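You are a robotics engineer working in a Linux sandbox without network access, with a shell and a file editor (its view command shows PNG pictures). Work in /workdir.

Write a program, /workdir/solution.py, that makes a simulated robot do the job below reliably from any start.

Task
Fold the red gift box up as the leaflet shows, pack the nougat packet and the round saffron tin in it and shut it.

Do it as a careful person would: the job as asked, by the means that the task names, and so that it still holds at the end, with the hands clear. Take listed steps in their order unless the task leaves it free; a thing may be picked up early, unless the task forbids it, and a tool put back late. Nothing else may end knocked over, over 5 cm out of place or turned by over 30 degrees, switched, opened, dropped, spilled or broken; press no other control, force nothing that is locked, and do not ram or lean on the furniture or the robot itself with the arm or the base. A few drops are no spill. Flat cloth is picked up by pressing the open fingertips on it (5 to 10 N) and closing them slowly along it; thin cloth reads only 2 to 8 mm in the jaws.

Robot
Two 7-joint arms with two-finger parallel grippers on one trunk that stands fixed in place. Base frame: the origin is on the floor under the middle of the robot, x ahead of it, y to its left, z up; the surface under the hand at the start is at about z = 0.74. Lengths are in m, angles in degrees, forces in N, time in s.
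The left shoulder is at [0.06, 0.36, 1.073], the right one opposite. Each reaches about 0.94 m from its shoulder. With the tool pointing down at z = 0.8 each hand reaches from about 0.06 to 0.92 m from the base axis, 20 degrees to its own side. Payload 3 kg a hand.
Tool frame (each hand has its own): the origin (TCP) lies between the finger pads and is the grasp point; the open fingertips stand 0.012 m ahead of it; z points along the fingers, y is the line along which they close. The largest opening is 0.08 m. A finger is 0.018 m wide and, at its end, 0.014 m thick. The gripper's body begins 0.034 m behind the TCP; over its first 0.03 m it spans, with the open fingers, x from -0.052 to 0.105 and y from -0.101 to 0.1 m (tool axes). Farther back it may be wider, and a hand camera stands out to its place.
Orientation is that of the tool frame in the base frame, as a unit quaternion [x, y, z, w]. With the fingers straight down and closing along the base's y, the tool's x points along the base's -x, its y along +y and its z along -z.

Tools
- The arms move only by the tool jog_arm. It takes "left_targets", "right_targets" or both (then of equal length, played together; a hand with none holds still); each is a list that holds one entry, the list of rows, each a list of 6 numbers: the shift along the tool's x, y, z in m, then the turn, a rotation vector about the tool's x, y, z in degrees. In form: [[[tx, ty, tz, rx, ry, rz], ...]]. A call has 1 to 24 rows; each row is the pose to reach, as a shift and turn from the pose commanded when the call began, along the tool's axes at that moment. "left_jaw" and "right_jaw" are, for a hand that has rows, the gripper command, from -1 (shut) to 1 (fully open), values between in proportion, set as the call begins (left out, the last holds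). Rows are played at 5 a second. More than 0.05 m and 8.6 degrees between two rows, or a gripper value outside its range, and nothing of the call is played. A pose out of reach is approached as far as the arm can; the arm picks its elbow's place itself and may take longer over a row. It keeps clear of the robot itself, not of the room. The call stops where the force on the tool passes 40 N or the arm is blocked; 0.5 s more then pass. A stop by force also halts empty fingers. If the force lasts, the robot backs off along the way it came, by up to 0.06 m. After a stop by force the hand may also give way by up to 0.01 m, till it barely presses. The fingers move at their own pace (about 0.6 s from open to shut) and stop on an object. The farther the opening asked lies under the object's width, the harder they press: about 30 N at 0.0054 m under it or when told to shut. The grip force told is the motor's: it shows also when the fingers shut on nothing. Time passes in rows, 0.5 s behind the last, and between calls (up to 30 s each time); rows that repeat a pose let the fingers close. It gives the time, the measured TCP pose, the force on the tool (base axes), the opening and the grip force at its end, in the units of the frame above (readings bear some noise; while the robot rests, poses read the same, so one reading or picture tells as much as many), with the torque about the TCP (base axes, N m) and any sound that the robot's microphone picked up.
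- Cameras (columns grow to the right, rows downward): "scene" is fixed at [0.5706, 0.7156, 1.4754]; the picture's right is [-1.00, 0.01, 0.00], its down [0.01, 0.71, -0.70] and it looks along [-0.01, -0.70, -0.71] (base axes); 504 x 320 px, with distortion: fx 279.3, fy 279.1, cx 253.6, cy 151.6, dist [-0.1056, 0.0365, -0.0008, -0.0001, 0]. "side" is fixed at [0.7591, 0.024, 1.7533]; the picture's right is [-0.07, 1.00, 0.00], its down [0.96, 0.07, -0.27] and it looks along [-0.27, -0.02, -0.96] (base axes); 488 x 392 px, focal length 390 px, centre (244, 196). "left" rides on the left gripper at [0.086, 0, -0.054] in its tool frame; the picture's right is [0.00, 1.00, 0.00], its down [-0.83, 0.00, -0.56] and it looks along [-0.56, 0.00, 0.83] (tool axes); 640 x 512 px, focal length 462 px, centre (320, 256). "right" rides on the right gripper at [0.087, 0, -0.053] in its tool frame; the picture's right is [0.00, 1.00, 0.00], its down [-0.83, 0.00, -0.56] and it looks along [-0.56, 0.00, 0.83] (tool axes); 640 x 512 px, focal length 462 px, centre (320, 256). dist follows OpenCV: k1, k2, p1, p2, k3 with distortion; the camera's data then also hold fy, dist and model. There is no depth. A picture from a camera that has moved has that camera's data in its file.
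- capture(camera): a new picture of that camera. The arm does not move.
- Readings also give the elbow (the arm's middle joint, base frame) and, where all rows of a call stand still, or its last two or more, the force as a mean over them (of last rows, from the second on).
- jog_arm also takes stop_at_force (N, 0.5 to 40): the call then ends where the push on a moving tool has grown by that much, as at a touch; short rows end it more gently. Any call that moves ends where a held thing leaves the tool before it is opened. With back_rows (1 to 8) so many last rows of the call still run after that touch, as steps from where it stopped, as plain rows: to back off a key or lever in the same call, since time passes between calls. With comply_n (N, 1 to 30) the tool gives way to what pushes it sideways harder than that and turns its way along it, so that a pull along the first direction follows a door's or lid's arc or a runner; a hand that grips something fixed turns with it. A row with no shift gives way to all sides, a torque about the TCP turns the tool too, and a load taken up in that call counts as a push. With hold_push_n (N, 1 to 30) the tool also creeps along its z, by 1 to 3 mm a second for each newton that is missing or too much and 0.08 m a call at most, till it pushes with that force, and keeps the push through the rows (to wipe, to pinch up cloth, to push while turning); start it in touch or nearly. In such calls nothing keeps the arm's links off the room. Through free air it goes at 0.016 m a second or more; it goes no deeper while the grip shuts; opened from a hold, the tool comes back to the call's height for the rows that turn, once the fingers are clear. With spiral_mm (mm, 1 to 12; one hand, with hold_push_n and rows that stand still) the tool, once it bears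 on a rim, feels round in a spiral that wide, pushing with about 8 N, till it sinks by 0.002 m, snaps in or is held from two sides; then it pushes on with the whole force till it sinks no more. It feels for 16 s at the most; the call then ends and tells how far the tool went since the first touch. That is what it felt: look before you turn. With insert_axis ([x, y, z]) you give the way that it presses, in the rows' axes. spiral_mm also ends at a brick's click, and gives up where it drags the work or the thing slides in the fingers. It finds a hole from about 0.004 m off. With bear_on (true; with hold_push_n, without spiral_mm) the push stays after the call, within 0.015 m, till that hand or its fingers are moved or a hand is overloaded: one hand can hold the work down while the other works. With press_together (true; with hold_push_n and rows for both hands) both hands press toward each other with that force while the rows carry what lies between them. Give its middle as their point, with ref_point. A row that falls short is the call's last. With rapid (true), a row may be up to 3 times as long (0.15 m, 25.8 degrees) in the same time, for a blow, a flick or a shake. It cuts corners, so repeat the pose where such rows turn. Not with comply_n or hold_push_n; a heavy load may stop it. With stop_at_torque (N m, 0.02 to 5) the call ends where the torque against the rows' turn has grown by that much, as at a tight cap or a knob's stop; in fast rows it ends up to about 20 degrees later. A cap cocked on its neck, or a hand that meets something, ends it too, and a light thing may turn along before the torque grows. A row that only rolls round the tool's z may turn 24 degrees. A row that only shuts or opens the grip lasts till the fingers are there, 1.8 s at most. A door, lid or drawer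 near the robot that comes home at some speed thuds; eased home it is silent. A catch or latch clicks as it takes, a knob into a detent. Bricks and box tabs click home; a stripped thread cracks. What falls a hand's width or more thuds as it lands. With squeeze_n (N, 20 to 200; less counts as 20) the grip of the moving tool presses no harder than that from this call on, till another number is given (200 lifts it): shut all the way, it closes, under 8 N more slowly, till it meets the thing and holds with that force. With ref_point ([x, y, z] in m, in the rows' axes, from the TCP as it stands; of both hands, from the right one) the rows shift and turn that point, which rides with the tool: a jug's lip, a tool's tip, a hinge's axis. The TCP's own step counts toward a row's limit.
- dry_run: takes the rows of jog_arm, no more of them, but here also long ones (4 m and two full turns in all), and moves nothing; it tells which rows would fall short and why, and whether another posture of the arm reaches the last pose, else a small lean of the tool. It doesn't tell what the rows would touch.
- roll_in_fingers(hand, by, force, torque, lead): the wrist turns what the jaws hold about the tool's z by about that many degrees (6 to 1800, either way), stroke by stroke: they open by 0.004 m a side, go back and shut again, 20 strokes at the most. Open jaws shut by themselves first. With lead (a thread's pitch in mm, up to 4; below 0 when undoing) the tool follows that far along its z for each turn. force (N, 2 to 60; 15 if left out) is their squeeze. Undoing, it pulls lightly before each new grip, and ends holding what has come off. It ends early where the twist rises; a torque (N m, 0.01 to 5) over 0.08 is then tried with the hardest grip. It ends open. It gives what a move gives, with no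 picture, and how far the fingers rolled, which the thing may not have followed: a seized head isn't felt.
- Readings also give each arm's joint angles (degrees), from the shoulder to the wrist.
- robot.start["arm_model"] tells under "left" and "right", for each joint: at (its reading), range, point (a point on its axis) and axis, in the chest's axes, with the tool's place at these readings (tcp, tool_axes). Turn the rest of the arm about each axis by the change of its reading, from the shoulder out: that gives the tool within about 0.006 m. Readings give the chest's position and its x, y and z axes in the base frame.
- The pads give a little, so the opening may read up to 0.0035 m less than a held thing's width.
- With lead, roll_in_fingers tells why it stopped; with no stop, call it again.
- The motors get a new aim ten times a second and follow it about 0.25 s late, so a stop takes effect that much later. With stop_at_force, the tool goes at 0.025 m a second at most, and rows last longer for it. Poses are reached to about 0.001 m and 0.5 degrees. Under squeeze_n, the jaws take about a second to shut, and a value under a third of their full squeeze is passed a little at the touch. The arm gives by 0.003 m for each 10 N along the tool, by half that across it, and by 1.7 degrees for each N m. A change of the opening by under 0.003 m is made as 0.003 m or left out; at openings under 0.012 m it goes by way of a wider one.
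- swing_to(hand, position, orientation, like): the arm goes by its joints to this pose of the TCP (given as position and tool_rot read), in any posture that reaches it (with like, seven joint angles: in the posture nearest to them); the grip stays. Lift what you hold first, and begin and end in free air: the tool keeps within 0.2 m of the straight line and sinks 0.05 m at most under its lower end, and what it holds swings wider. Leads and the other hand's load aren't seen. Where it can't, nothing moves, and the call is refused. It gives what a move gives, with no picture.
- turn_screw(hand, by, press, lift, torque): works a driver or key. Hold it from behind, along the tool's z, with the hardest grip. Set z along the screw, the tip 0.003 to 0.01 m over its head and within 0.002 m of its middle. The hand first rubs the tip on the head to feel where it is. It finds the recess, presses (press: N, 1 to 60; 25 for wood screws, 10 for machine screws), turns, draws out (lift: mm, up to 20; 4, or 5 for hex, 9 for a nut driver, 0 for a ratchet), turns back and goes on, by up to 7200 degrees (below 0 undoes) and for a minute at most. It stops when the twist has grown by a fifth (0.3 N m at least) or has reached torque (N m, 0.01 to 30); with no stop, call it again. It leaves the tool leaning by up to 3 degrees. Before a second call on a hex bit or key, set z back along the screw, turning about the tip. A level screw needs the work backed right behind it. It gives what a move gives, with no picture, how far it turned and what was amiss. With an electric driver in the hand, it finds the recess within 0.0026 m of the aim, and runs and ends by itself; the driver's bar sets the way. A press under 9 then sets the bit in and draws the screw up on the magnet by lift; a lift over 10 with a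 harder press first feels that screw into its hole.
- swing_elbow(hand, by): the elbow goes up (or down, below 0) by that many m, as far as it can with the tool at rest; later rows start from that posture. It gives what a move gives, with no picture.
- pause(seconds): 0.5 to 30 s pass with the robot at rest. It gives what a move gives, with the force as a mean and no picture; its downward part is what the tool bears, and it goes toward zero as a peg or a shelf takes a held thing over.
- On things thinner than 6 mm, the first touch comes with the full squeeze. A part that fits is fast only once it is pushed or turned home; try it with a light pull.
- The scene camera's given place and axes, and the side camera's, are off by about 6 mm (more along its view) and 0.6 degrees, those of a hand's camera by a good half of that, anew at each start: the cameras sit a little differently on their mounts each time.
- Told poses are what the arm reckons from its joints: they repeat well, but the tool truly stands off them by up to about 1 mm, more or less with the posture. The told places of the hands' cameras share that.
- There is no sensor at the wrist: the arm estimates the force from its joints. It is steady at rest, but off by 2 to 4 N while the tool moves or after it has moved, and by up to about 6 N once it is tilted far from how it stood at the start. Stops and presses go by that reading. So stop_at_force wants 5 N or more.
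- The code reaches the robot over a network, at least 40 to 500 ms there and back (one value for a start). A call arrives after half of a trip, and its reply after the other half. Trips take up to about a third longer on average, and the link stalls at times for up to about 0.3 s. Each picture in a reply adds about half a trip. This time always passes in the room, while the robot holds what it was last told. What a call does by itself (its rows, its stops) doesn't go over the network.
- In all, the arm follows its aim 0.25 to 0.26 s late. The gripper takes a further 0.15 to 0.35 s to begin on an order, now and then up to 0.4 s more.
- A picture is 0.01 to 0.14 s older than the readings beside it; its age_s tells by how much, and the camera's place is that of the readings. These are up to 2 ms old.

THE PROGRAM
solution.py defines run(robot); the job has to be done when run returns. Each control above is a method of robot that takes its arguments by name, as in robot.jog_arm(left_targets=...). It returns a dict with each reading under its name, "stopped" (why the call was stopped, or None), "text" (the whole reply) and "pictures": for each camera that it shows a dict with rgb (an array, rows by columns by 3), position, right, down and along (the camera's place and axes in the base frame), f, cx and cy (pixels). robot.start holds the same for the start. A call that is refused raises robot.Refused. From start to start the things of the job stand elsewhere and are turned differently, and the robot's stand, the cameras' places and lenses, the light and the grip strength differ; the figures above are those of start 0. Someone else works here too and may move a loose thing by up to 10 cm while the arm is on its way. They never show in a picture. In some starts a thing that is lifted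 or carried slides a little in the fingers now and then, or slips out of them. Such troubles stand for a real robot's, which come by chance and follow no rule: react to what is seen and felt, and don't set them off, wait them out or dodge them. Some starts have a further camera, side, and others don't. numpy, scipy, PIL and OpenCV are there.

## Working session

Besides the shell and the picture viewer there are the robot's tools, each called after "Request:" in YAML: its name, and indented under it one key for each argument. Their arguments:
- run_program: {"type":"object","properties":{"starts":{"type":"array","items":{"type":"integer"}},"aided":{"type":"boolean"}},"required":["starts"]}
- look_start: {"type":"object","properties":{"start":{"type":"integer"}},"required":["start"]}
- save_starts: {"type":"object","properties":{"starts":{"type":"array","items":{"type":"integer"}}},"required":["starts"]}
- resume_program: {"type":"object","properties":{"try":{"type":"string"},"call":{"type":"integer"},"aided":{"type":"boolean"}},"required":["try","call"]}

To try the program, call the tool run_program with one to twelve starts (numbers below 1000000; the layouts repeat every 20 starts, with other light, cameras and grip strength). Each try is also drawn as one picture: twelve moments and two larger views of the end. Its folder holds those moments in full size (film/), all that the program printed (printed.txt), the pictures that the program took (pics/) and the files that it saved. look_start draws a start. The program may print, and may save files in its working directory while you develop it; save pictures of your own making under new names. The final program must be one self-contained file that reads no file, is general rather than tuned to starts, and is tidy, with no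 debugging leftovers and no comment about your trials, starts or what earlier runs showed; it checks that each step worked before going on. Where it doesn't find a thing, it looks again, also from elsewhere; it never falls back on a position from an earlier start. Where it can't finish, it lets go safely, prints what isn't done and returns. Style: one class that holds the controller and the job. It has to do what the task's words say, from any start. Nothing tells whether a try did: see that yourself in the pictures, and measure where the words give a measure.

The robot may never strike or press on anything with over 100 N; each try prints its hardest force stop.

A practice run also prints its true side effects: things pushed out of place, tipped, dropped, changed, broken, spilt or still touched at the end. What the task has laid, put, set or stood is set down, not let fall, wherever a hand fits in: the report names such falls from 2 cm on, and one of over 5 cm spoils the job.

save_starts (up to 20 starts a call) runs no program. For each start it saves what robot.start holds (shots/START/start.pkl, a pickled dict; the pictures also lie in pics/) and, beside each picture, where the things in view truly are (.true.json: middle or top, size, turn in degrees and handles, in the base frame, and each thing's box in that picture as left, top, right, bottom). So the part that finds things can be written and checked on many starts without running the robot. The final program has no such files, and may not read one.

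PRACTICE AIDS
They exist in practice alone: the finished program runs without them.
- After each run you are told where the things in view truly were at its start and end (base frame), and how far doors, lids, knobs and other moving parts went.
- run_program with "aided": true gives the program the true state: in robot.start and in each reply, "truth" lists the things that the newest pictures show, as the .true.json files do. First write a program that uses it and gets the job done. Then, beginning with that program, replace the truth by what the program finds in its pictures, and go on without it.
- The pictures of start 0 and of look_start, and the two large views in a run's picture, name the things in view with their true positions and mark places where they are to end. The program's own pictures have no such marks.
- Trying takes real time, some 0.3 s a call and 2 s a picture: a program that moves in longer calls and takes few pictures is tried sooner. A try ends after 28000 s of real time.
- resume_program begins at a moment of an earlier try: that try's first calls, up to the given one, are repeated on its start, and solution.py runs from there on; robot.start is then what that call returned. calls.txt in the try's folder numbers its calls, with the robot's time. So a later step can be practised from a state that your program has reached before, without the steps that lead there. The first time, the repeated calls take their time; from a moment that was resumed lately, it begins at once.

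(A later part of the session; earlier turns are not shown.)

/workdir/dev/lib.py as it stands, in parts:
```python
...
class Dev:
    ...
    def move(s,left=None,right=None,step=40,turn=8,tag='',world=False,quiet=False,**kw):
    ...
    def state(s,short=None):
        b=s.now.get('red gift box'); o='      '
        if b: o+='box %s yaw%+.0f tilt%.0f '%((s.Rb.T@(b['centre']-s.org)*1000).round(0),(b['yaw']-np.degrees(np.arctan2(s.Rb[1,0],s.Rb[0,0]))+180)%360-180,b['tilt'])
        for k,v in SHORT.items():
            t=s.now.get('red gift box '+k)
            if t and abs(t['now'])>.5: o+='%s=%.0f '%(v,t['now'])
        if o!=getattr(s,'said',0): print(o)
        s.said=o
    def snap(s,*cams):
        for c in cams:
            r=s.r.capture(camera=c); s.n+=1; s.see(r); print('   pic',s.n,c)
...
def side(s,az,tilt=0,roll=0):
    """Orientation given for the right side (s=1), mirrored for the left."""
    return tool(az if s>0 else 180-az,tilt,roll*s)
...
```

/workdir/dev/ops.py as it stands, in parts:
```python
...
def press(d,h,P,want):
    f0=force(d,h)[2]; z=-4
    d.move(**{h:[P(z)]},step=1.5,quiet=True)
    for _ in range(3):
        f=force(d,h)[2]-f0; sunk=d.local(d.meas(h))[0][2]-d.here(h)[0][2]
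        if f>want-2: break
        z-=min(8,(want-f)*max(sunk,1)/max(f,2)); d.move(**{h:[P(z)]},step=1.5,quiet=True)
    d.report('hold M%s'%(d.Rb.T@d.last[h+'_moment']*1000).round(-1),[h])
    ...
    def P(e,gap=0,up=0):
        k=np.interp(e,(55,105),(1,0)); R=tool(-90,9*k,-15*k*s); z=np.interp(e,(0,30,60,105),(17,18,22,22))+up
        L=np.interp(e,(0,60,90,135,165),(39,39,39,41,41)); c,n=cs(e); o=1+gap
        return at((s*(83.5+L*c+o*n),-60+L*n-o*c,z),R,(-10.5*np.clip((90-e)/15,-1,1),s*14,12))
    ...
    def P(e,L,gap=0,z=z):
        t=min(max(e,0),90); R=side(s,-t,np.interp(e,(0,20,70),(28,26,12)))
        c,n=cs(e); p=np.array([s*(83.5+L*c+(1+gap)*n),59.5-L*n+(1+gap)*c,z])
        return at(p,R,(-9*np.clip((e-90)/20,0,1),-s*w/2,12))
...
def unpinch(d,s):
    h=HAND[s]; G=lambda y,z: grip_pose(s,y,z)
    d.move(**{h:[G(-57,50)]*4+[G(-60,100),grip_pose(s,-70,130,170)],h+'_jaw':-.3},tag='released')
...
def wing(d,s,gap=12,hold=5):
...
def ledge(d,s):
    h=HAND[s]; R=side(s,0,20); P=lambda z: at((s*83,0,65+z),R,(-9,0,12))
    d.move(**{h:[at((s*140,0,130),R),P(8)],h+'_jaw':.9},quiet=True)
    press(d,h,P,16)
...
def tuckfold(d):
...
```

```bash
cd /workdir; cat dev/lib.py
```

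```text
import numpy as np, time, pickle
from scipy.spatial.transform import Rotation as Rot
np.set_printoptions(precision=1,suppress=True,linewidth=200)
HANDS=('left','right')
def rot(ax,deg): return Rot.from_euler(ax,deg,degrees=True).as_matrix()
DOWN=np.diag([-1.,1,-1])
SHORT={'front wall':'F','back wall':'B','lid':'lid','tuck flap':'tuck','left front ear':'LFe','right front ear':'RFe','left back ear':'LBe','right back ear':'RBe','left outer wall':'Lo','left wall top':'Lt','left inner wall':'Li','right outer wall':'Ro','right wall top':'Rt','right inner wall':'Ri','left lid wing':'Lw','right lid wing':'Rw'}
class Dev:
    showq=False
    """Poses are (p, R); p in mm in the box frame, z=0 on the table."""
    def __init__(s, robot):
        s.r=robot; s.last=robot.start; s.n=0
        s.cmd={h:s.meas(h) for h in HANDS}
        s.org=np.array([0,0,.74]); s.Rb=np.eye(3); s.log=[]
        s.truth={}; s.see(robot.start)
        import glob,os
        k=lambda f: np.array([float(x) for x in f.split('/')[-1][:-4].split('_')])
        fs=sorted([f for f in glob.glob('/workdir/tmp/st/*.pkl') if (abs(k(f)-k(s.key()))<(3,.002,.002)).all()],key=os.path.getmtime)
        if fs and s.last['t']>0: s.cmd,s.org,s.Rb=pickle.load(open(fs[-1],'rb')); print('state restored')
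        else: s.frame(); print('frame from truth')
    def key(s): return '/workdir/tmp/st/%.1f_%.4f_%.4f.pkl'%(s.last['t'],sum(s.last['left_position']),sum(s.last['right_position']))
    def save(s): pickle.dump((s.cmd,s.org,s.Rb),open(s.key(),'wb'))
    def see(s,r):
        if 'truth' in r:
            s.now={t['name']:t for t in r['truth']}; s.truth.update(s.now)
    def frame(s):
        b=s.truth['red gift box']
        yaw=b['yaw']
        s.org=np.array([*b['centre'][:2],.74]); s.Rb=rot('z',yaw)
    def meas(s,h):
        return np.array(s.last[h+'_position']),Rot.from_quat(s.last[h+'_tool_rot']).as_matrix()
    def world(s,pose): return s.org+s.Rb@np.array(pose[0],float)/1000, s.Rb@pose[1]
    def local(s,pose): return s.Rb.T@(pose[0]-s.org)*1000, s.Rb.T@pose[1]
    def here(s,h): return s.local(s.cmd[h])
    def move(s,left=None,right=None,step=40,turn=8,tag='',world=False,quiet=False,**kw):
        ways={h:[w if world else s.world(w) for w in v] for h,v in(('left',left),('right',right)) if v is not None}
        n=max(len(v) for v in ways.values())
        for v in ways.values(): v+= [v[-1]]*(n-len(v))
        path={h:[] for h in ways}; prev={h:s.cmd[h] for h in ways}
        for i in range(n):
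            rv={h:Rot.from_matrix(prev[h][1].T@ways[h][i][1]).as_rotvec(degrees=True) for h in ways}
            k=int(np.ceil(max(max(np.linalg.norm(ways[h][i][0]-prev[h][0])*1000/step,np.linalg.norm(rv[h])/turn,1e-6) for h in ways)-1e-9))
            for h in ways:
                for j in range(1,k+1):
                    path[h].append((prev[h][0]+(ways[h][i][0]-prev[h][0])*j/k,prev[h][1]@Rot.from_rotvec(rv[h]*j/k,degrees=True).as_matrix()))
                prev[h]=ways[h][i]
        N=len(path[h])
        for a in range(0,N,24):
            args=dict(kw)
            for h in ways:
                p0,R0=s.cmd[h]
                args[h+'_targets']=[[[float(x) for x in(*(R0.T@(p-p0)),*Rot.from_matrix(R0.T@R).as_rotvec(degrees=True))] for p,R in path[h][a:a+24]]]
            s.last=s.r.jog_arm(**args); s.n+=1; s.see(s.last)
            for h in ways: s.cmd[h]=path[h][a:a+24][-1]
            if s.last['stopped']:
                s.report(tag,ways); print('   STOP',s.last['stopped'])
                if 'stop_at_force' not in kw and 'left the tool' not in s.last['stopped']: raise SystemExit
                for h in HANDS: s.cmd[h]=s.meas(h)
                return False
            s.extra(); s.save()
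            if 'out of reach' in s.last['text']:
                s.report(tag,ways); s.joints(); raise SystemExit
        if not quiet: s.report(tag,ways)
        return True
    def extra(s):
        known=('t:','left_','right_','chest','left joints','right joints','stops so far')
        for l in s.last['text'].split('\n'):
            if not l.startswith(known): print('   >>',l[:300])
    def report(s,tag,hs):
        o='#%d %.0fs %s'%(s.n,s.last['t'],tag)
        for h in hs:
            p,R=s.local(s.meas(h)); c,Rc=s.local(s.cmd[h])
            o+=' | %s p%s e%s F%s w%.1f'%(h[0],p.round(0).astype(int),p-c,(s.Rb.T@s.last[h+'_force']).round(0).astype(int),s.last[h+'_grip_width']*1000)+(' q'+' '.join('%.0f'%q for q in s.last[h+'_joint angles']) if s.showq else '')
        print(o); s.state()
    def state(s,short=None):
        b=s.now.get('red gift box'); o='      '
        if b: o+='box %s yaw%+.0f tilt%.0f '%((s.Rb.T@(b['centre']-s.org)*1000).round(0),(b['yaw']-np.degrees(np.arctan2(s.Rb[1,0],s.Rb[0,0]))+180)%360-180,b['tilt'])
        for k,v in SHORT.items():
            t=s.now.get('red gift box '+k)
            if t and abs(t['now'])>.5: o+='%s=%.0f '%(v,t['now'])
        if o!=getattr(s,'said',0): print(o)
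        s.said=o
    def snap(s,*cams):
        for c in cams:
            r=s.r.capture(camera=c); s.n+=1; s.see(r); print('   pic',s.n,c)
    def wait(s,t):
        s.last=s.r.pause(seconds=t); s.n+=1; s.see(s.last); s.report('pause',())
    def joints(s):
        for h in HANDS: print('   ',h,s.last[h+'_joint angles'])
def tool(cam,tilt=0,roll=0):
    """Fingers down, camera side toward azimuth cam; tilt>0 leans the hand's body toward the camera side, roll>0 toward the tool's +y."""
    return rot('z',cam+180)@DOWN@rot('y',-tilt)@rot('x',roll)
def at(tip,R,off=(0,0,12)):
    """Pose that puts the tool point off (mm) at tip."""
    return np.array(tip,float)-R@np.array(off,float),R
def hull(w=80):
    """Corner points of fingers, body and camera, tool frame, mm."""
    P=[(x,s*y,z) for s in(-1,1) for x in(-9,9) for y,z in((w/2,12),(w/2+14,12),(w/2+26,-34))]
    P+=[(x,y,z) for x,z in((-20,-34),(20,-34),(-32,-55),(32,-55),(-32,-100),(32,-100)) for y in(-101,101)]
    P+=[(x,y,z) for x,z in((68,-66),(104,-42),(116,-61)) for y in(-22,22)]
    return np.array(P,float)
_move=Dev.move
def checked(s,left=None,right=None,**kw):
    if not kw.get('world'):
        for h,v in(('left',left),('right',right)):
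            w=kw.get(h+'_jaw'); w=s.last[h+'_grip_width']*1000 if w is None else (w+1)*40
            for p,R in v or []:
                z=(hull(w)@R.T+p)[:,2]
                if z[:12].min()<(-19 if kw.get('step',40)<=2 or kw.get('step')==None and False else -2.1) or z[12:].min()<3: print('!!! LOW',h,p,z[:12].min(),z[12:].min()); raise SystemExit('LOW %s %s %.1f %.1f'%(h,p,z[:12].min(),z[12:].min()))
    return _move(s,left=left,right=right,**kw)
Dev.move=checked
STATION=(np.array([.46,.24,.74]),-35); SECOND=(np.array([.555,.275,.74]),-85)
def station(d):
    d.org=STATION[0].copy(); d.Rb=rot('z',STATION[1])
def bring(d):
    yaw=d.truth['red gift box']['yaw']
    RL=tool(180); RR=tool(0)
    L=lambda o,z: at((-83.5-o,238+o,z),RL); R=lambda o,z: at((144+o,-72-o,z),RR)
    d.move(left=[L(8,150),L(8,10)],right=[R(8,150),R(8,10)],left_jaw=-1,right_jaw=-1,quiet=True)
    Z=.7; d.move(left=[L(8,Z)],right=[R(8,Z)],step=1.5,tag='down')
    d.move(left=[L(0,Z)],right=[R(0,Z)],step=3,quiet=True)
    o0=d.org.copy(); P=[];Q=[]
    for t in np.linspace(0,1,13)[1:]:
        d.org=o0+(STATION[0]-o0)*t; d.Rb=rot('z',yaw+(STATION[1]-yaw)*t)
        P.append(d.world(L(0,Z))); Q.append(d.world(R(0,Z)))
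    d.move(left=P,right=Q,world=True,step=4,turn=5,tag='drag')
    d.move(left=[L(3,4),L(4,100)],right=[R(3,4),R(4,100)],quiet=True)
    d.snap('side'); d.state(); d.joints()
def cs(a): a=np.radians(a); return np.cos(a),np.sin(a)
def touch(point,R,into,w=0):
    """Pose that puts the fingertips' foremost edge, seen along into, at point."""
    v=R.T@np.array(into,float); off=np.array([10.5*np.clip(v[0]*6,-1,1),(14+w/2)*np.clip(v[1]*6,-1,1),12])
    return at(point,R,off)
HAND={1:'right',-1:'left'}
def side(s,az,tilt=0,roll=0):
    """Orientation given for the right side (s=1), mirrored for the left."""
    return tool(az if s>0 else 180-az,tilt,roll*s)
def swing(d,h,pose,like):
    p,R=d.world(pose)
    d.last=d.r.swing_to(hand=h,position=[float(x) for x in p],orientation=[float(x) for x in Rot.from_matrix(R).as_quat()],like=list(like)); d.n+=1; d.see(d.last)
    d.cmd[h]=(p,R); d.extra(); d.save(); d.report('swing',[h])
def elbow(d,h,z):
    by=z-d.last[h+'_elbow'][2]
    if abs(by)>.015: d.last=d.r.swing_elbow(hand=h,by=float(by)); d.n+=1; d.see(d.last); d.extra(); d.save(); d.report('elbow %.3f'%d.last[h+'_elbow'][2],[h])
def force(d,h): return d.Rb.T@d.last[h+'_force']
```

```bash
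cd /workdir; cat dev/ops.py; echo ------; cat solution.py
```

```text
from dev.lib import *
LL=[93,-63,-85,136,-65,76,90]; LR=[28,25,20,110,-15,46,-85]
def ready(d):
    swing(d,'left',at((0,60,200),tool(90,20)),LL); swing(d,'right',at((27,-140,200),tool(0)),LR)
def press(d,h,P,want):
    f0=force(d,h)[2]; z=-4
    d.move(**{h:[P(z)]},step=1.5,quiet=True)
    for _ in range(3):
        f=force(d,h)[2]-f0; sunk=d.local(d.meas(h))[0][2]-d.here(h)[0][2]
        if f>want-2: break
        z-=min(8,(want-f)*max(sunk,1)/max(f,2)); d.move(**{h:[P(z)]},step=1.5,quiet=True)
    d.report('hold M%s'%(d.Rb.T@d.last[h+'_moment']*1000).round(-1),[h])
def hold(d,s,lean=14):
    h=HAND[s]; R=side(s,0,lean); P=lambda z: touch((s*172,0,z),R,(0,0,-1),0)
    d.move(**{h:[at((s*190,-10,110),R),P(8)],h+'_jaw':.9},quiet=True)
    press(d,h,P,22)
def unhold(d,s):
    h=HAND[s]; p,R=d.here(h); d.move(**{h:[(p+(0,0,20),R),(p+(s*30,0,115),R)]},quiet=True)
def edge(d,h,R,hinge,out,r,stop=90,w=0,lean=0):
    """Lifts a flat flap by its edge. hinge: point on the crease; out: direction toward the edge; r: flap length."""
    out=np.array(out,float); ax=np.cross((0,0,1),out); sg=-np.sign(R[:,1]@out)
    def E(u,z,up=0,lean=0):
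        return at(np.r_[hinge,0]+out*u+(0,0,z),Rot.from_rotvec(ax*(lean-1.5),degrees=True).as_matrix()@R,(0,sg*(w/2+14+.26*up),12-up))
    d.move(**{h:[E(r+12,5)]},quiet=True)
    d.move(**{h:[E(r+12,-1.5)]},step=1.5,quiet=True); z0=d.local(d.meas(h))[0][2]-E(r,0)[0][2]+.2
    d.move(**{h:[E(r+12,z0),E(r+6,z0)]},step=2,quiet=True); f0=force(d,h)@out; o=''
    for u in np.arange(r+5,r-8,-1):
        d.move(**{h:[E(u,z0)]},quiet=True); f=force(d,h)@out-f0; o+=' %d:%.1f'%(u,f)
        if f>3: break
    print('edge z0 %.1f f0 %.1f'%(z0,f0),o); r=u+f/3; u=r-2.5
    A=lambda a: E(u*cs(a)[0],z0+u*cs(a)[1])
    d.move(**{h:[E(u+.5,z0)]+[A(a) for a in(0,2,5,9,14,20,26,32)+(32,)*12]},tag='first')
    d.move(**{h:[E(r+6,z0+u*cs(32)[1]-4),E(r+8,z0+4),E(r+7,z0+.5)]},step=8,tag='off')
    up=6; B=lambda a: E((u+np.interp(a,(25,50),(0,1)))*cs(a)[0],1.5+u*cs(a)[1],up,lean*np.clip((a-25)/40,0,1))
    a0=np.degrees(np.arcsin((z0+up-1)/u))
    d.move(**{h:[E(r+2,z0+.5),B(a0)]},step=2,tag='bite')
    d.move(**{h:[B(a) for a in(9,13,19,26,33,40,50,60,70,80,90) if a<=stop]},step=12,tag='lifted')
    return z0,r
def backwall(d):
    x=-15; R=tool(180)
    E=lambda u,z: at((x,228+u,z),R,(0,-14,12))
    d.move(left=[at((0,50,60),tool(90,20)),E(61,100)],left_jaw=-1,quiet=True); elbow(d,'left',1.22); hold(d,1)
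    edge(d,'left',R,(x,228),(0,1,0),53)
    G=lambda y,z: at((x,y,z),R)
    d.move(left=[G(275,40),G(298,30),G(298,62)],step=12,quiet=True)
    d.move(left=[G(262,62),G(262,28),G(250,28),G(238,30),G(226,30)],left_jaw=-.15,step=10,quiet=True)
    d.move(left=[G(226,30)]*4,left_jaw=-1,squeeze_n=20,tag='grip')
    def H(B,f):
        h=np.array([x,56+62*cs(B)[0]+110*cs(B+f)[0],1+62*cs(B)[1]+110*cs(B+f)[1]])
        return at(h,rot('x',np.clip(B-30,90,110)-90)@R,(0,0,12+22))
    d.move(left=[H(0,f) for f in(5,15,25)]+[H(B,25 if B<120 else 20) for B in range(10,131,10)]+[H(138,18),H(143,15)],step=25,tag='over'); d.wait(9)
    d.move(left=[H(B,18) for B in(135,125,115,105,98)]+[H(90,15),H(83,8)],step=25,quiet=True)
    p,Rr=d.here('left')
    d.move(left=[(p,Rr)]*3+[(p+(0,0,65),Rr),at((-30,-70,255),R)],left_jaw=0,tag='let go')
def holdbase(d):
    R=tool(90,24); P=lambda z: touch((0,44,z),R,(0,0,-1),0)
    d.move(left=[at((0,45,110),R),P(8)],left_jaw=.5,quiet=True)
    press(d,'left',P,21)
def frontwall(d):
    x=27
    E=lambda u,z: at((x,-56-u,z),tool(0),(0,-14,12))
    d.move(right=[E(68,150)],right_jaw=-1,quiet=True)
    z0,u=edge(d,'right',tool(0),(x,-56),(0,-1,0),60,70,lean=12)
    def A(a,r,t=1,z=0): return touch((x,-57-r*cs(a)[0],1+r*cs(a)[1]+z),rot('x',np.interp(a,(70,130),(10,15)))@tool(-90*t),(0,1,0))
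    d.move(right=[A(72,46,0)]+[A(72,46,i/9) for i in range(1,10)],tag='turned')
    d.move(right=[A(a,46) for a in(80,90,100,110,120,130,140,147)],tag='over'); d.wait(9)
    d.move(right=[A(a,r) for a,r in((130,46),(110,46),(90,46),(70,50),(60,70))]+[A(60,70,1,50)],tag='off')
def frontear(d,s,steps=None):
    h=HAND[s]
    def P(e,gap=0,up=0):
        k=np.interp(e,(55,105),(1,0)); R=tool(-90,9*k,-15*k*s); z=np.interp(e,(0,30,60,105),(17,18,22,22))+up
        L=np.interp(e,(0,60,90,135,165),(39,39,39,41,41)); c,n=cs(e); o=1+gap
        return at((s*(83.5+L*c+o*n),-60+L*n-o*c,z),R,(-10.5*np.clip((90-e)/15,-1,1),s*14,12))
    d.move(**{h:[P(0,32,80),P(0,32)],h+'_jaw':-1},quiet=True)
    d.move(**{h:[P(0,14)]},quiet=True)
    for es in steps or [range(0,166,15)]: d.move(**{h:[P(e) for e in es]},step=10,tag='swept %d'%es[-1])
    d.wait(4)
    d.move(**{h:[P(e) for e in(150,135,120,110,105,100,95,90,85,80,75,70)]+[P(70,5,80)]},step=15,tag='off')
def backear(d,s):
    h=HAND[s]; w=50; z=28
    def P(e,L,gap=0,z=z):
        t=min(max(e,0),90); R=side(s,-t,np.interp(e,(0,20,70),(28,26,12)))
        c,n=cs(e); p=np.array([s*(83.5+L*c+(1+gap)*n),59.5-L*n+(1+gap)*c,z])
        return at(p,R,(-9*np.clip((e-90)/20,0,1),-s*w/2,12))
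    d.move(**{h:[at((s*150,-60,100),tool(-90)),at((s*190,-50,95),side(s,0,15)),P(0,95,26,70),P(0,85,26),P(0,42,26),P(0,42,10)],h+'_jaw':w/40-1},tag='behind ear')
    for es in((0,15,30,45,60,75,90,105,120,135,150,160),):
        d.move(**{h:[P(e,42 if e<100 else 38) for e in es]},step=10,tag='e%d'%es[-1])
    d.wait(5)
    d.move(**{h:[P(e,40) for e in(140,120,110,100,95,90,85,80,75,70)]+[P(70,45,5,100)]},step=12,tag='off')

def shift(d,to=None):
    """Left hand takes the front wall and slides the box to the second station."""
    to=to or SECOND; R=tool(180); G=lambda y,z: at((-30,y,z),R)
    d.move(left=[G(-64,90),G(-62,40)],left_jaw=0,quiet=True)
    d.move(left=[G(-62,40),G(-57,40)],step=3,quiet=True)
    d.move(left=[G(-57,40)]*4,left_jaw=-1,squeeze_n=20,tag='grip')
    unhold(d,1)
    o0=d.org.copy(); yaw=np.degrees(np.arctan2(d.Rb[1,0],d.Rb[0,0])); P=[]; Q=[]; pr=d.here('right')
    for t in np.linspace(0,1,9)[1:]:
        d.org=o0+(to[0]-o0)*t; d.Rb=rot('z',yaw+(to[1]-yaw)*t); P.append(d.world(G(-57,40.5))); Q.append(d.world(pr))
    d.move(left=P,right=Q,world=True,step=10,turn=4,tag='shifted')
    hold(d,1)
    d.move(left=[G(-57,40)]*3+[G(-77,42),G(-95,42),G(-85,50),G(-80,100)],left_jaw=0,tag='let go')

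def upright(d,s=-1):
    h=HAND[s]; R=tool(-90); G=lambda y,z,k=1: at((s*40,y,z),R,(-10.5*k,0,12))
    W=lambda a: G(-57-38*cs(a)[0]/cs(a)[1]-14*max(cs(a)[0],0),38)
    d.move(**{h:[at((s*150,-70,110),R),G(-105,100),G(-105,38)],h+'_jaw':-1},quiet=True)
    d.move(**{h:[G(-57-60*cs(a)[0],38) for a in(55,65,75,83,88)]},step=7,tag='front pushed')
    d.move(**{h:[G(-72,38)]},step=1.5,tag='front eased')
    d.move(**{h:[G(-90,100),G(-70,260),G(185,260,-1),G(185,180,-1)]},quiet=True)
    d.move(**{h:[G(130,185,-1),G(100,195,-1),G(30,195,-1)]},step=12,tag='back pushed')
    d.move(**{h:[G(90,195,-1)]},step=5,tag='back eased')
    d.move(**{h:[G(100,260,-1)]},tag='up')
def chain(phi,tau,rho):
    D=lambda a: np.array(cs(a))
    return (86,1)+61.5*D(phi)+5*D(phi+tau/2)+rho*D(phi+tau)+D(phi+tau-90)
def sidewall(d,s):
    h=HAND[s]; w=40; R=tool(-90); y=-3
    C=lambda X,z: at((s*X,y,z),R,(0,s*(14+w/2),12))
    E=lambda u,z: C(150+u,z)
    d.move(**{h:[C(220,130),C(220,60)],h+'_jaw':w/40-1},quiet=True); elbow(d,h,1.21 if s<0 else d.last['right_elbow'][2])
    edge(d,h,R,(s*150,y),(s,0,0),60.5,80,w)
    for way in(((5,78),(20,70)),((30,66),(40,62)),((50,60),(60,58)),((75,60),),((88,68),),((90,80),(90,90))):
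        d.move(**{h:[C(*chain(f,t,49)) for f,t in way]},step=12,tag='curl %d %d'%way[-1])
    for z in(55,45,33,20): d.move(**{h:[C(34,z)]},step=6,tag='z%d'%z)
    d.snap('scene')
    for w in(32,24,16,12,9,6):
        d.move(**{h:[at((s*(88-w/2),y,20),R)]*3,h+'_jaw':w/40-1},tag='w%d'%w)
    d.move(**{h:[at((s*84,y,20),R)]*4,h+'_jaw':-.4},tag='open')
    d.move(**{h:[at((s*84,y,110),R)]},tag='up')

def reframe(d):
    b=d.truth['red gift box']; d.org[:2]=b['centre'][:2]; d.Rb=rot('z',b['yaw'])

def grip_pose(s,y=-57,z=50,x=45,lean=22): return at((s*x,y,z),side(s,0,lean),(0,0,0))
def pinch(d,s):
    """The hand on side s takes the front wall between its fingers."""
    h=HAND[s]; G=lambda y,z: grip_pose(s,y,z)
    d.move(**{h:[grip_pose(s,-70,130,170),G(-63,100),G(-61,50)],h+'_jaw':-.2},quiet=True)
    d.move(**{h:[G(-57,50)]*2,h+'_jaw':-.6},step=3,quiet=True)
    d.move(**{h:[G(-57,50)]*2,h+'_jaw':-.8},quiet=True)
    d.move(**{h:[G(-57,50)]*3,h+'_jaw':-1},squeeze_n=30,quiet=True)
    d.move(**{h:[G(-57,48)]},step=1,tag='pinched')
def unpinch(d,s):
    h=HAND[s]; G=lambda y,z: grip_pose(s,y,z)
    d.move(**{h:[G(-57,50)]*4+[G(-60,100),grip_pose(s,-70,130,170)],h+'_jaw':-.3},tag='released')
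def slide(d,s,to):
    h=HAND[s]; o=HAND[-s]; o0=d.org.copy(); yaw=np.degrees(np.arctan2(d.Rb[1,0],d.Rb[0,0])); P=[]; Q=[]; pr=d.here(o); o1=np.array([*to[:2],.74])
    for t in np.linspace(0,1,7)[1:]:
        d.org=o0+(o1-o0)*t; d.Rb=rot('z',yaw+(to[2]-yaw)*t); P.append(d.world(grip_pose(s,z=50))); Q.append(d.world(pr))
    d.move(**{h:P+[d.world(grip_pose(s,z=48))],o:Q},world=True,step=10,turn=4,tag='slid')
def curl(d,s,y=-3):
    h=HAND[s]; R=tool(-90)
    C=lambda X,z,w: at((s*X,y,z),R,(0,s*(14+w/2),12))
    d.move(**{h:[C(*chain(f,t,45),0) for f,t in((5,78),(20,70),(30,66),(40,62))]},step=12,tag='curl 40')
    for w,way in((14,((50,60),)),(28,((62,58),)),(42,((75,60),)),(52,((88,68),(90,80),(90,90)))):
        d.move(**{h:[C(*chain(f,t,45),w) for f,t in way],h+'_jaw':w/40-1},step=12,tag='curl %d %d'%way[-1])
def tuckwall(d,s,y=-3,first=(10,35,55,70,82)):
    h=HAND[s]; R=tool(-90)
    for a in first:
        X=81-44*cs(a)[0]; z=max(65-46*cs(a)[1],21); w=88.5-X
        d.move(**{h:[at((s*(88-w/2),y,z),R)]*2,h+'_jaw':w/40-1},step=8,squeeze_n=20,tag='a%d'%a)
    P=at((s*84,y,21),R)
    d.move(**{h:[P]*8,h+'_jaw':5/40-1},tag='w')
    for f in(15,30,30,30):
        d.move(**{h:[d.here(h)]*8},hold_push_n=f,bear_on=True,tag='f%d'%f)
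        if 'click' in d.last['text']: break
    d.move(**{h:[P]*4+[at((s*84,y,125),R)],h+'_jaw':-.4},tag='up')
    swing(d,h,at((s*170,-40,140),R),d.last[h+'_joint angles'])
def sidelift(d,s,y=-20):
    h=HAND[s]; w=0; R=tool(-90)
    C=lambda X,z: at((s*X,y,z),R,(0,s*(14+w/2),12))
    d.move(**{h:[C(220,130),C(220,60)],h+'_jaw':w/40-1},quiet=True)
    if s<0: elbow(d,h,1.21)
    edge(d,h,R,(s*150,y),(s,0,0),60.5,80,w)

def pack(d,name,x,y,roll,ztip,width,grip=9,off=0):
    lean=5
    def W(dz):
        t=d.truth[name]; c=np.array(t['centre']); a=t['yaw'] if 'noug' in name else 180
        a=(a-90)%180+90; R=tool(a,lean); c[:2]+=np.array(cs(a))*off/1000; c[2]=.749+grip/1000+dz
        return c-R[:,2]*.012,R
    for i in range(3):
        c=d.truth[name]['centre']
        d.move(right=[W(.09)],right_jaw=1,world=True,tag='hover'); d.snap('right')
        if c==d.truth[name]['centre']: break
    d.move(right=[W(.03),W(0)],world=True,tag='at item')
    d.move(right=[W(0)]*6,right_jaw=-1,squeeze_n=20,world=True,tag='grip')
    d.move(right=[W(.03),W(.1)],world=True,step=25,tag='lifted')
    Rb=rot('y',roll)@tool(-90,lean); y-=off
    d.move(right=[at((250,-30,110),Rb),at((x,y-10,105),Rb),at((x,y,85),Rb),at((x,y,ztip+10),Rb)],step=25,tag='over')
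    d.move(right=[at((x,y,ztip),Rb)],step=3,tag='down')
    d.move(right=[at((x,y,ztip),Rb)]*4,right_jaw=(width+5)/40-1,tag='open')
    d.move(right=[at((x,y,75),Rb),at((x,y-20,110),Rb)],step=20,tag='up'); d.snap('right')
    t=d.truth[name]; print(d.Rb.T@(t['centre']-d.org)*1000,t['yaw'],t.get('tilt'))
    d.move(right=[at((250,-30,110),Rb)],quiet=True)

def wing(d,s,gap=12,hold=5):
    h=HAND[s]; R=side(s,0,55); w=48; z=121
    def P(a,L,off=0,w=w,z=z):
        c,n=cs(a); k=np.interp(a,(70,110),(14,0))
        return at((s*(78+L*c+(1+off)*n),55-L*n+(1+off)*c,z),R,(-9,s*(w/2+k),12))
    d.move(**{h:[at((s*230,20,150),R),at((s*220,105,130),R),P(0,75,14),P(0,36,14)],h+'_jaw':w/40-1},tag='behind wing')
    d.move(**{h:[P(a,L) for a,L in((0,36),(15,37),(30,38),(45,40),(60,42),(75,42),(90,40),(105,38),(120,36),(135,34))]},step=10,tag='swept')
    Q=lambda w: at((s*51,56.5-w/2,z),R,(-9,0,12))
    for w in(32,22,gap): d.move(**{h:[Q(w)]*2,h+'_jaw':w/40-1},squeeze_n=20,tag='w%d'%w)
    d.wait(hold)
    d.move(**{h:[Q(gap),at((s*51,50,z),R,(-9,0,12)),at((s*60,46,z),R,(-9,0,12)),at((s*100,46,z+10),R,(-9,0,12))],h+'_jaw':0},step=8,tag='off')
    d.move(**{h:[at((s*170,20,170),R)]},quiet=True)
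def ledge(d,s):
    h=HAND[s]; R=side(s,0,20); P=lambda z: at((s*83,0,65+z),R,(-9,0,12))
    d.move(**{h:[at((s*140,0,130),R),P(8)],h+'_jaw':.9},quiet=True)
    press(d,h,P,16)
def lidpoint(th,tau,rho,x=10):
    return np.array([x,56.5-110*cs(th)[1]-rho*cs(th+tau)[1],63+110*cs(th)[0]+rho*cs(th+tau)[0]])
def tuckfold(d):
    h='right'; Rx=lambda b: rot('x',b)@tool(0)
    G=lambda th,tau,rho=35: at(lidpoint(th,tau,rho),Rx(th+tau),(0,0,0))
    d.move(right=[at((170,20,270),side(1,0,25)),G(0,0,85),G(0,0)],right_jaw=.5,tag='at tuck')
    d.move(right=[G(0,0)]*2,right_jaw=-.5,quiet=True)
    d.move(right=[G(0,0)]*3,right_jaw=-1,squeeze_n=20,tag='tuck gripped')
    d.move(right=[G(-t/4,t) for t in(10,20,30,40,50,50,50,50,50,50,50,50,50,50)],tag='bent')
    C=lambda th,tau,off=(0,0,0): at(lidpoint(th,tau,54)+off,Rx(max(0,th+tau-90)),(0,40,-34))
    d.move(right=[G(-12.5,50)]*3+[C(-3,25,(0,-22,15))],right_jaw=1,tag='open')
    for way in(((-5,35),(-8,50)),((-14,70),(-18,90)),((-20,108),(-20,125))):
        d.move(right=[C(*a) for a in way],step=10,tag='palm')
    d.wait(5)
    d.move(right=[C(-15,105),C(-8,80),C(-8,80,(0,0,65))],step=15,tag='palm off')
def close(d):
    R=tool(0)
    F=lambda th,tau,up=0: at(lidpoint(th,tau,35)+(0,0,1+up),R,(0,40,12))
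    d.move(right=[F(-5,80,25),F(-5,85,8)],step=10,tag='on tuck')
    for way in(((-2,92),(5,105)),((15,112),(30,112)),((45,112),(55,112)),((62,111),(66,110))):
        d.move(right=[F(*a) for a in way],step=10,tag='curl')
    d.snap('right')
    T=lambda y,z: at((10,y,z),R,(0,40,12))
    d.move(right=[T(-52,71),T(-57,68)],step=4,tag='in')
    d.move(right=[T(-60,65)],step=2,tag='down')
    d.move(right=[T(-60,100)],step=8,tag='up'); d.wait(2); d.snap('right')
------
import sys; sys.path.insert(0,'/workdir')
from dev.ops import *
def run(robot):
    d=Dev(robot); d.snap('side'); d.showq=True
    pinch(d,1); d.move(left=[at((-230,-20,150),side(-1,0,55))],tag='ready'); elbow(d,'left',1.21)
    wing(d,-1); d.snap('side'); d.state(); ledge(d,-1); unpinch(d,1); wing(d,1); d.snap('side','scene'); d.state()
```

```bash
cd /workdir; ls runs | tail -3; cat runs/069_start13/printed.txt | cut -c1-260; ls runs/069_start13 runs/069_start13/pics; cat dev/show.py; tail -35 runs/069_start13/calls.txt | cut -c1-120
```

```text
067_start13
068_start13
069_start13
state restored
   pic 1 side
#6 540s pinched | r p[ 45 -57  50] e[-0.2  0.4  2. ] F[2 0 2] w2.0 q44 36 11 119 39 11 -76
      box [-0. -1.  1.] yaw+0 tilt0 F=90 B=89 lid=4 RFe=90 Lo=90 Lt=87 Li=93 Ro=90 Rt=89 Lw=1 Rw=3 
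#7 542s ready | l p[-240  -19  157] e[ 0.2  0.5 -0.2] F[ 2  1 -2] w27.8 q67 -83 -101 139 -37 62 -86
      box [0. 0. 1.] yaw+0 tilt0 F=90 B=89 lid=4 RFe=90 Lo=90 Lt=87 Li=93 Ro=90 Rt=89 Lw=1 Rw=3 
#8 544s elbow 1.203 | l p[-239  -19  157] e[ 0.6  0.5 -0.3] F[ 2  0 -2] w27.8 q71 -63 -102 141 -15 54 -102
#9 547s behind wing | l p[-130  109  121] e[-0.7  1.4 -0. ] F[ 0  0 -2] w47.8 q102 -69 -111 125 -15 41 -94
      box [-0. -1.  1.] yaw+0 tilt0 F=90 B=89 lid=4 RFe=90 Lo=90 Lt=87 Li=93 Ro=90 Rt=89 Lw=1 Rw=3 
#10 551s swept | l p[-70  56 120] e[-0.6  1.2 -0.5] F[ 2  1 -1] w48.1 q101 -67 -110 138 -17 30 -91
      box [ 1. -0.  1.] yaw+0 tilt0 F=90 B=89 lid=1 RFe=90 Lo=90 Lt=87 Li=93 Ro=90 Rt=89 Lw=132 Rw=3 
#11 554s w32 | l p[-66  41 120] e[-0.4  0.1 -0.1] F[ 1  1 -1] w30.4 q100 -66 -110 141 -18 29 -91
      box [ 1. -0.  1.] yaw+0 tilt0 F=90 B=89 lid=4 RFe=90 Lo=90 Lt=87 Li=93 Ro=90 Rt=89 Lw=133 Rw=3 
#12 556s w22 | l p[-66  46 120] e[-0.2  0.3 -0.1] F[ 2  0 -3] w22.6 q100 -67 -110 139 -17 29 -91
      box [ 1. -0.  1.] yaw+0 tilt0 F=90 B=89 lid=3 RFe=90 Lo=90 Lt=87 Li=93 Ro=90 Rt=89 Lw=142 Rw=3 
#13 558s w12 | l p[-66  50 121] e[ 0.2 -0.3  0.2] F[ 2  0 -2] w11.9 q101 -67 -110 138 -17 30 -91
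      box [ 1. -0.  1.] yaw+0 tilt0 F=90 B=90 lid=3 RFe=90 Lo=90 Lt=87 Li=93 Ro=90 Rt=89 Lw=160 Rw=3 
#14 563s pause
      box [ 1. -0.  1.] yaw+0 tilt0 F=90 B=89 lid=3 RFe=90 Lo=90 Lt=87 Li=93 Ro=90 Rt=89 Lw=160 Rw=3 
#15 567s off | l p[-115   46  131] e[0.2 0.4 0.1] F[ 3  0 -1] w40.0 q94 -66 -108 138 -16 36 -94
      box [0. 0. 1.] yaw+0 tilt0 F=90 B=89 lid=4 RFe=90 Lo=90 Lt=87 Li=93 Ro=90 Rt=89 Lw=94 Rw=3 
   pic 17 side
#20 576s hold M[-310. -570.  110.] | l p[-96   1  73] e[-0.1  0.6 11.5] F[ 0 -7 36] w75.7 q116 -35 -121 148 -31 18 -69
      box [1. 1. 1.] yaw+0 tilt0 F=89 B=89 lid=4 RFe=90 Lo=90 Lt=87 Li=93 Ro=90 Rt=89 Lw=111 Rw=3 
#21 580s released | r p[170 -70 130] e[-0.4  0.4  0. ] F[1 1 0] w27.8 q32 13 15 140 47 16 -88
#22 583s behind wing | r p[128 109 121] e[-0.7  0.5  0.2] F[ 2  2 -1] w47.8 q17 36 16 108 82 38 -132
      box [1. 1. 1.] yaw+0 tilt0 F=89 B=89 lid=4 RFe=90 Lo=90 Lt=87 Li=93 Ro=90 Rt=89 Lw=112 Rw=3 
#23 588s swept | r p[ 69  54 120] e[-0.3  0.  -0.7] F[ 2  0 -1] w47.8 q21 36 20 109 89 32 -134
      box [1. 1. 1.] yaw+0 tilt0 F=89 B=89 lid=2 RFe=90 Lo=90 Lt=87 Li=93 Ro=90 Rt=89 Lw=110 Rw=133 
#24 589s w32 | r p[ 66  41 120] e[ 0.   0.4 -0.1] F[4 1 0] w31.3 q21 35 21 111 91 30 -136
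      box [1. 2. 2.] yaw+0 tilt0 F=89 B=90 lid=3 tuck=-1 RFe=90 Lo=90 Lt=87 Li=93 Ro=90 Rt=89 Lw=113 Rw=134 
#25 591s w22 | r p[ 66  46 120] e[ 0.1  0.4 -0.2] F[ 2  0 -1] w22.3 q21 35 21 110 90 31 -135
      box [1. 2. 2.] yaw+0 tilt0 F=89 B=90 lid=3 tuck=-3 RFe=90 Lo=90 Lt=87 Li=93 Ro=90 Rt=89 Lw=113 Rw=144 
#26 592s w12 | r p[ 66  51 120] e[-0.2  0.7 -0.4] F[2 1 0] w9.6 q21 36 21 110 89 31 -135
      box [1. 2. 2.] yaw+0 tilt1 F=89 B=90 lid=3 tuck=-4 RFe=90 Lo=90 Lt=87 Li=93 Ro=90 Rt=89 Lw=114 Rw=165 
#27 598s pause
      box [1. 3. 1.] yaw+0 tilt0 F=90 B=90 lid=4 tuck=-4 RFe=90 Lo=90 Lt=87 Li=93 Ro=90 Rt=89 Lw=113 Rw=160 
#28 602s off | r p[115  47 130] e[-0.4  0.7 -0.2] F[ 1  1 -1] w40.0 q17 30 20 117 90 35 -137
      box [1. 3. 1.] yaw+0 tilt0 F=90 B=90 lid=4 tuck=-4 RFe=90 Lo=90 Lt=87 Li=93 Ro=90 Rt=89 Lw=112 Rw=94 
   pic 30 side
   pic 31 scene
runs/069_start13:
calls.txt
film
film.png
pics
printed.txt
solution.py

runs/069_start13/pics:
264_side.json
264_side.png
282_side.json
282_side.png
296_side.json
296_side.png
297_scene.json
297_scene.png
import sys,cv2,glob,numpy as np
run=sorted(glob.glob('/workdir/runs/*'))[-1] if sys.argv[1]=='last' else glob.glob('/workdir/runs/%03d_*'%int(sys.argv[1]))[0]
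fs=[]
if len(sys.argv)>2:
    for a in sys.argv[2:]: fs+=sorted(glob.glob(run+'/pics/%03d_*.png'%int(a))) if a.isdigit() else sorted(glob.glob(run+'/'+a))
else: fs=[f for f in sorted(glob.glob(run+'/pics/*.png')) if '/000_' not in f]
ims=[]
for f in fs:
    im=cv2.imread(f)
    if 'left' in f or 'right' in f: im=im[::-1,::-1].copy()
    k=min(640/im.shape[1],512/im.shape[0]); im=cv2.resize(im,None,fx=k,fy=k,interpolation=cv2.INTER_CUBIC)
    o=np.zeros((512,640,3),np.uint8); o[:im.shape[0],:im.shape[1]]=im[:512,:640]
    cv2.putText(o,f.split('/')[-1][:-4],(5,20),0,.7,(0,255,255),2); ims.append(o)
c=min(len(ims),2 if len(ims)in(2,4) else 3)
while len(ims)%c: ims.append(np.zeros((512,640,3),np.uint8))
g=np.vstack([np.hstack(ims[i:i+c]) for i in range(0,len(ims),c)])
if len(ims)>4: g=cv2.resize(g,None,fx=.75,fy=.75,interpolation=cv2.INTER_AREA)
cv2.imwrite('/workdir/tmp/a.png',g)
205 523.1 s jog_arm
206 525.3 s jog_arm
207 525.7 s capture
208 528.1 s jog_arm
209 528.6 s capture
210 533.4 s jog_arm
211 535.0 s jog_arm
212 536.9 s jog_arm
213 539.0 s jog_arm
214 540.3 s jog_arm
215 542.3 s jog_arm
216 543.9 s swing_elbow
217 547.0 s jog_arm
218 551.2 s jog_arm
219 553.7 s jog_arm
220 555.6 s jog_arm
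221 557.5 s jog_arm
222 563.4 s pause
223 566.8 s jog_arm
224 568.5 s jog_arm
225 569.0 s capture
226 571.6 s jog_arm
227 574.2 s jog_arm
228 576.5 s jog_arm
229 580.2 s jog_arm
230 583.4 s jog_arm
231 587.6 s jog_arm
232 589.0 s jog_arm
233 591.0 s jog_arm
234 592.3 s jog_arm
235 598.3 s pause
236 601.6 s jog_arm
237 603.3 s jog_arm
238 603.7 s capture
239 604.4 s capture
```

```bash
cd /workdir; python - <<'E'
import re
s=open('dev/ops.py').read()
s=s.replace("""h=HAND[s]; R=side(s,0,20); P=lambda z: at((s*83,0,65+z),R,(-9,0,12))
    d.move(**{h:[at((s*140,0,130),R),P(8)],h+'_jaw':.9},quiet=True)
    press(d,h,P,16)""","""h=HAND[s]; R=side(s,0,38); P=lambda z: at((s*84.5,0,63.5+z),R,(9,0,12))
    d.move(**{h:[at((s*140,0,130),R),P(8)],h+'_jaw':.9},quiet=True)
    d.move(**{h:[P(-7)]},step=1.5,tag='ledge')""")
open('dev/ops.py','w').write(s)
E
python - <<'E'
import sys; sys.path.insert(0,'/workdir')
from dev.ops import *
for lean in (20,38):
    R=side(-1,0,lean); print(R)
    for off in((-9,0,12),(9,0,12)): print(lean,off,R@np.array(off))
E
```

```text
[[-0.9  0.   0.3]
 [ 0.   1.  -0. ]
 [-0.3  0.  -0.9]]
20 (-9, 0, 12) [12.6 -0.  -8.2]
20 (9, 0, 12) [ -4.4   0.  -14.4]
[[-0.8  0.   0.6]
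 [ 0.   1.  -0. ]
 [-0.6  0.  -0.8]]
38 (-9, 0, 12) [14.5 -0.  -3.9]
38 (9, 0, 12) [  0.3  -0.  -15. ]
```

```bash
cd /workdir; python - <<'E'
s=open('dev/ops.py').read()
s=s.replace("R=side(s,0,38); P=lambda z: at((s*84.5,0,63.5+z),R,(9,0,12))","R=side(s,0,45); P=lambda z: at((s*82,0,68.5+z),R,(-9,0,12))")
s=s.replace("Q=lambda w: at((s*51,56.5-w/2,z),R,(-9,0,12))","Q=lambda w: at((s*54,56.5-w/2,z),R,(-9,0,12))").replace("at((s*51,50,z),R,(-9,0,12))","at((s*54,50,z),R,(-9,0,12))")
open('dev/ops.py','w').write(s)
E
cat > solution.py <<'E'
import sys; sys.path.insert(0,'/workdir')
from dev.ops import *
def run(robot):
    d=Dev(robot); d.showq=True
    ledge(d,-1); unpinch(d,1); wing(d,1); d.snap('side'); d.state()
    tuckfold(d); d.snap('side','scene'); d.state()
E
```

```text
(no output)
```

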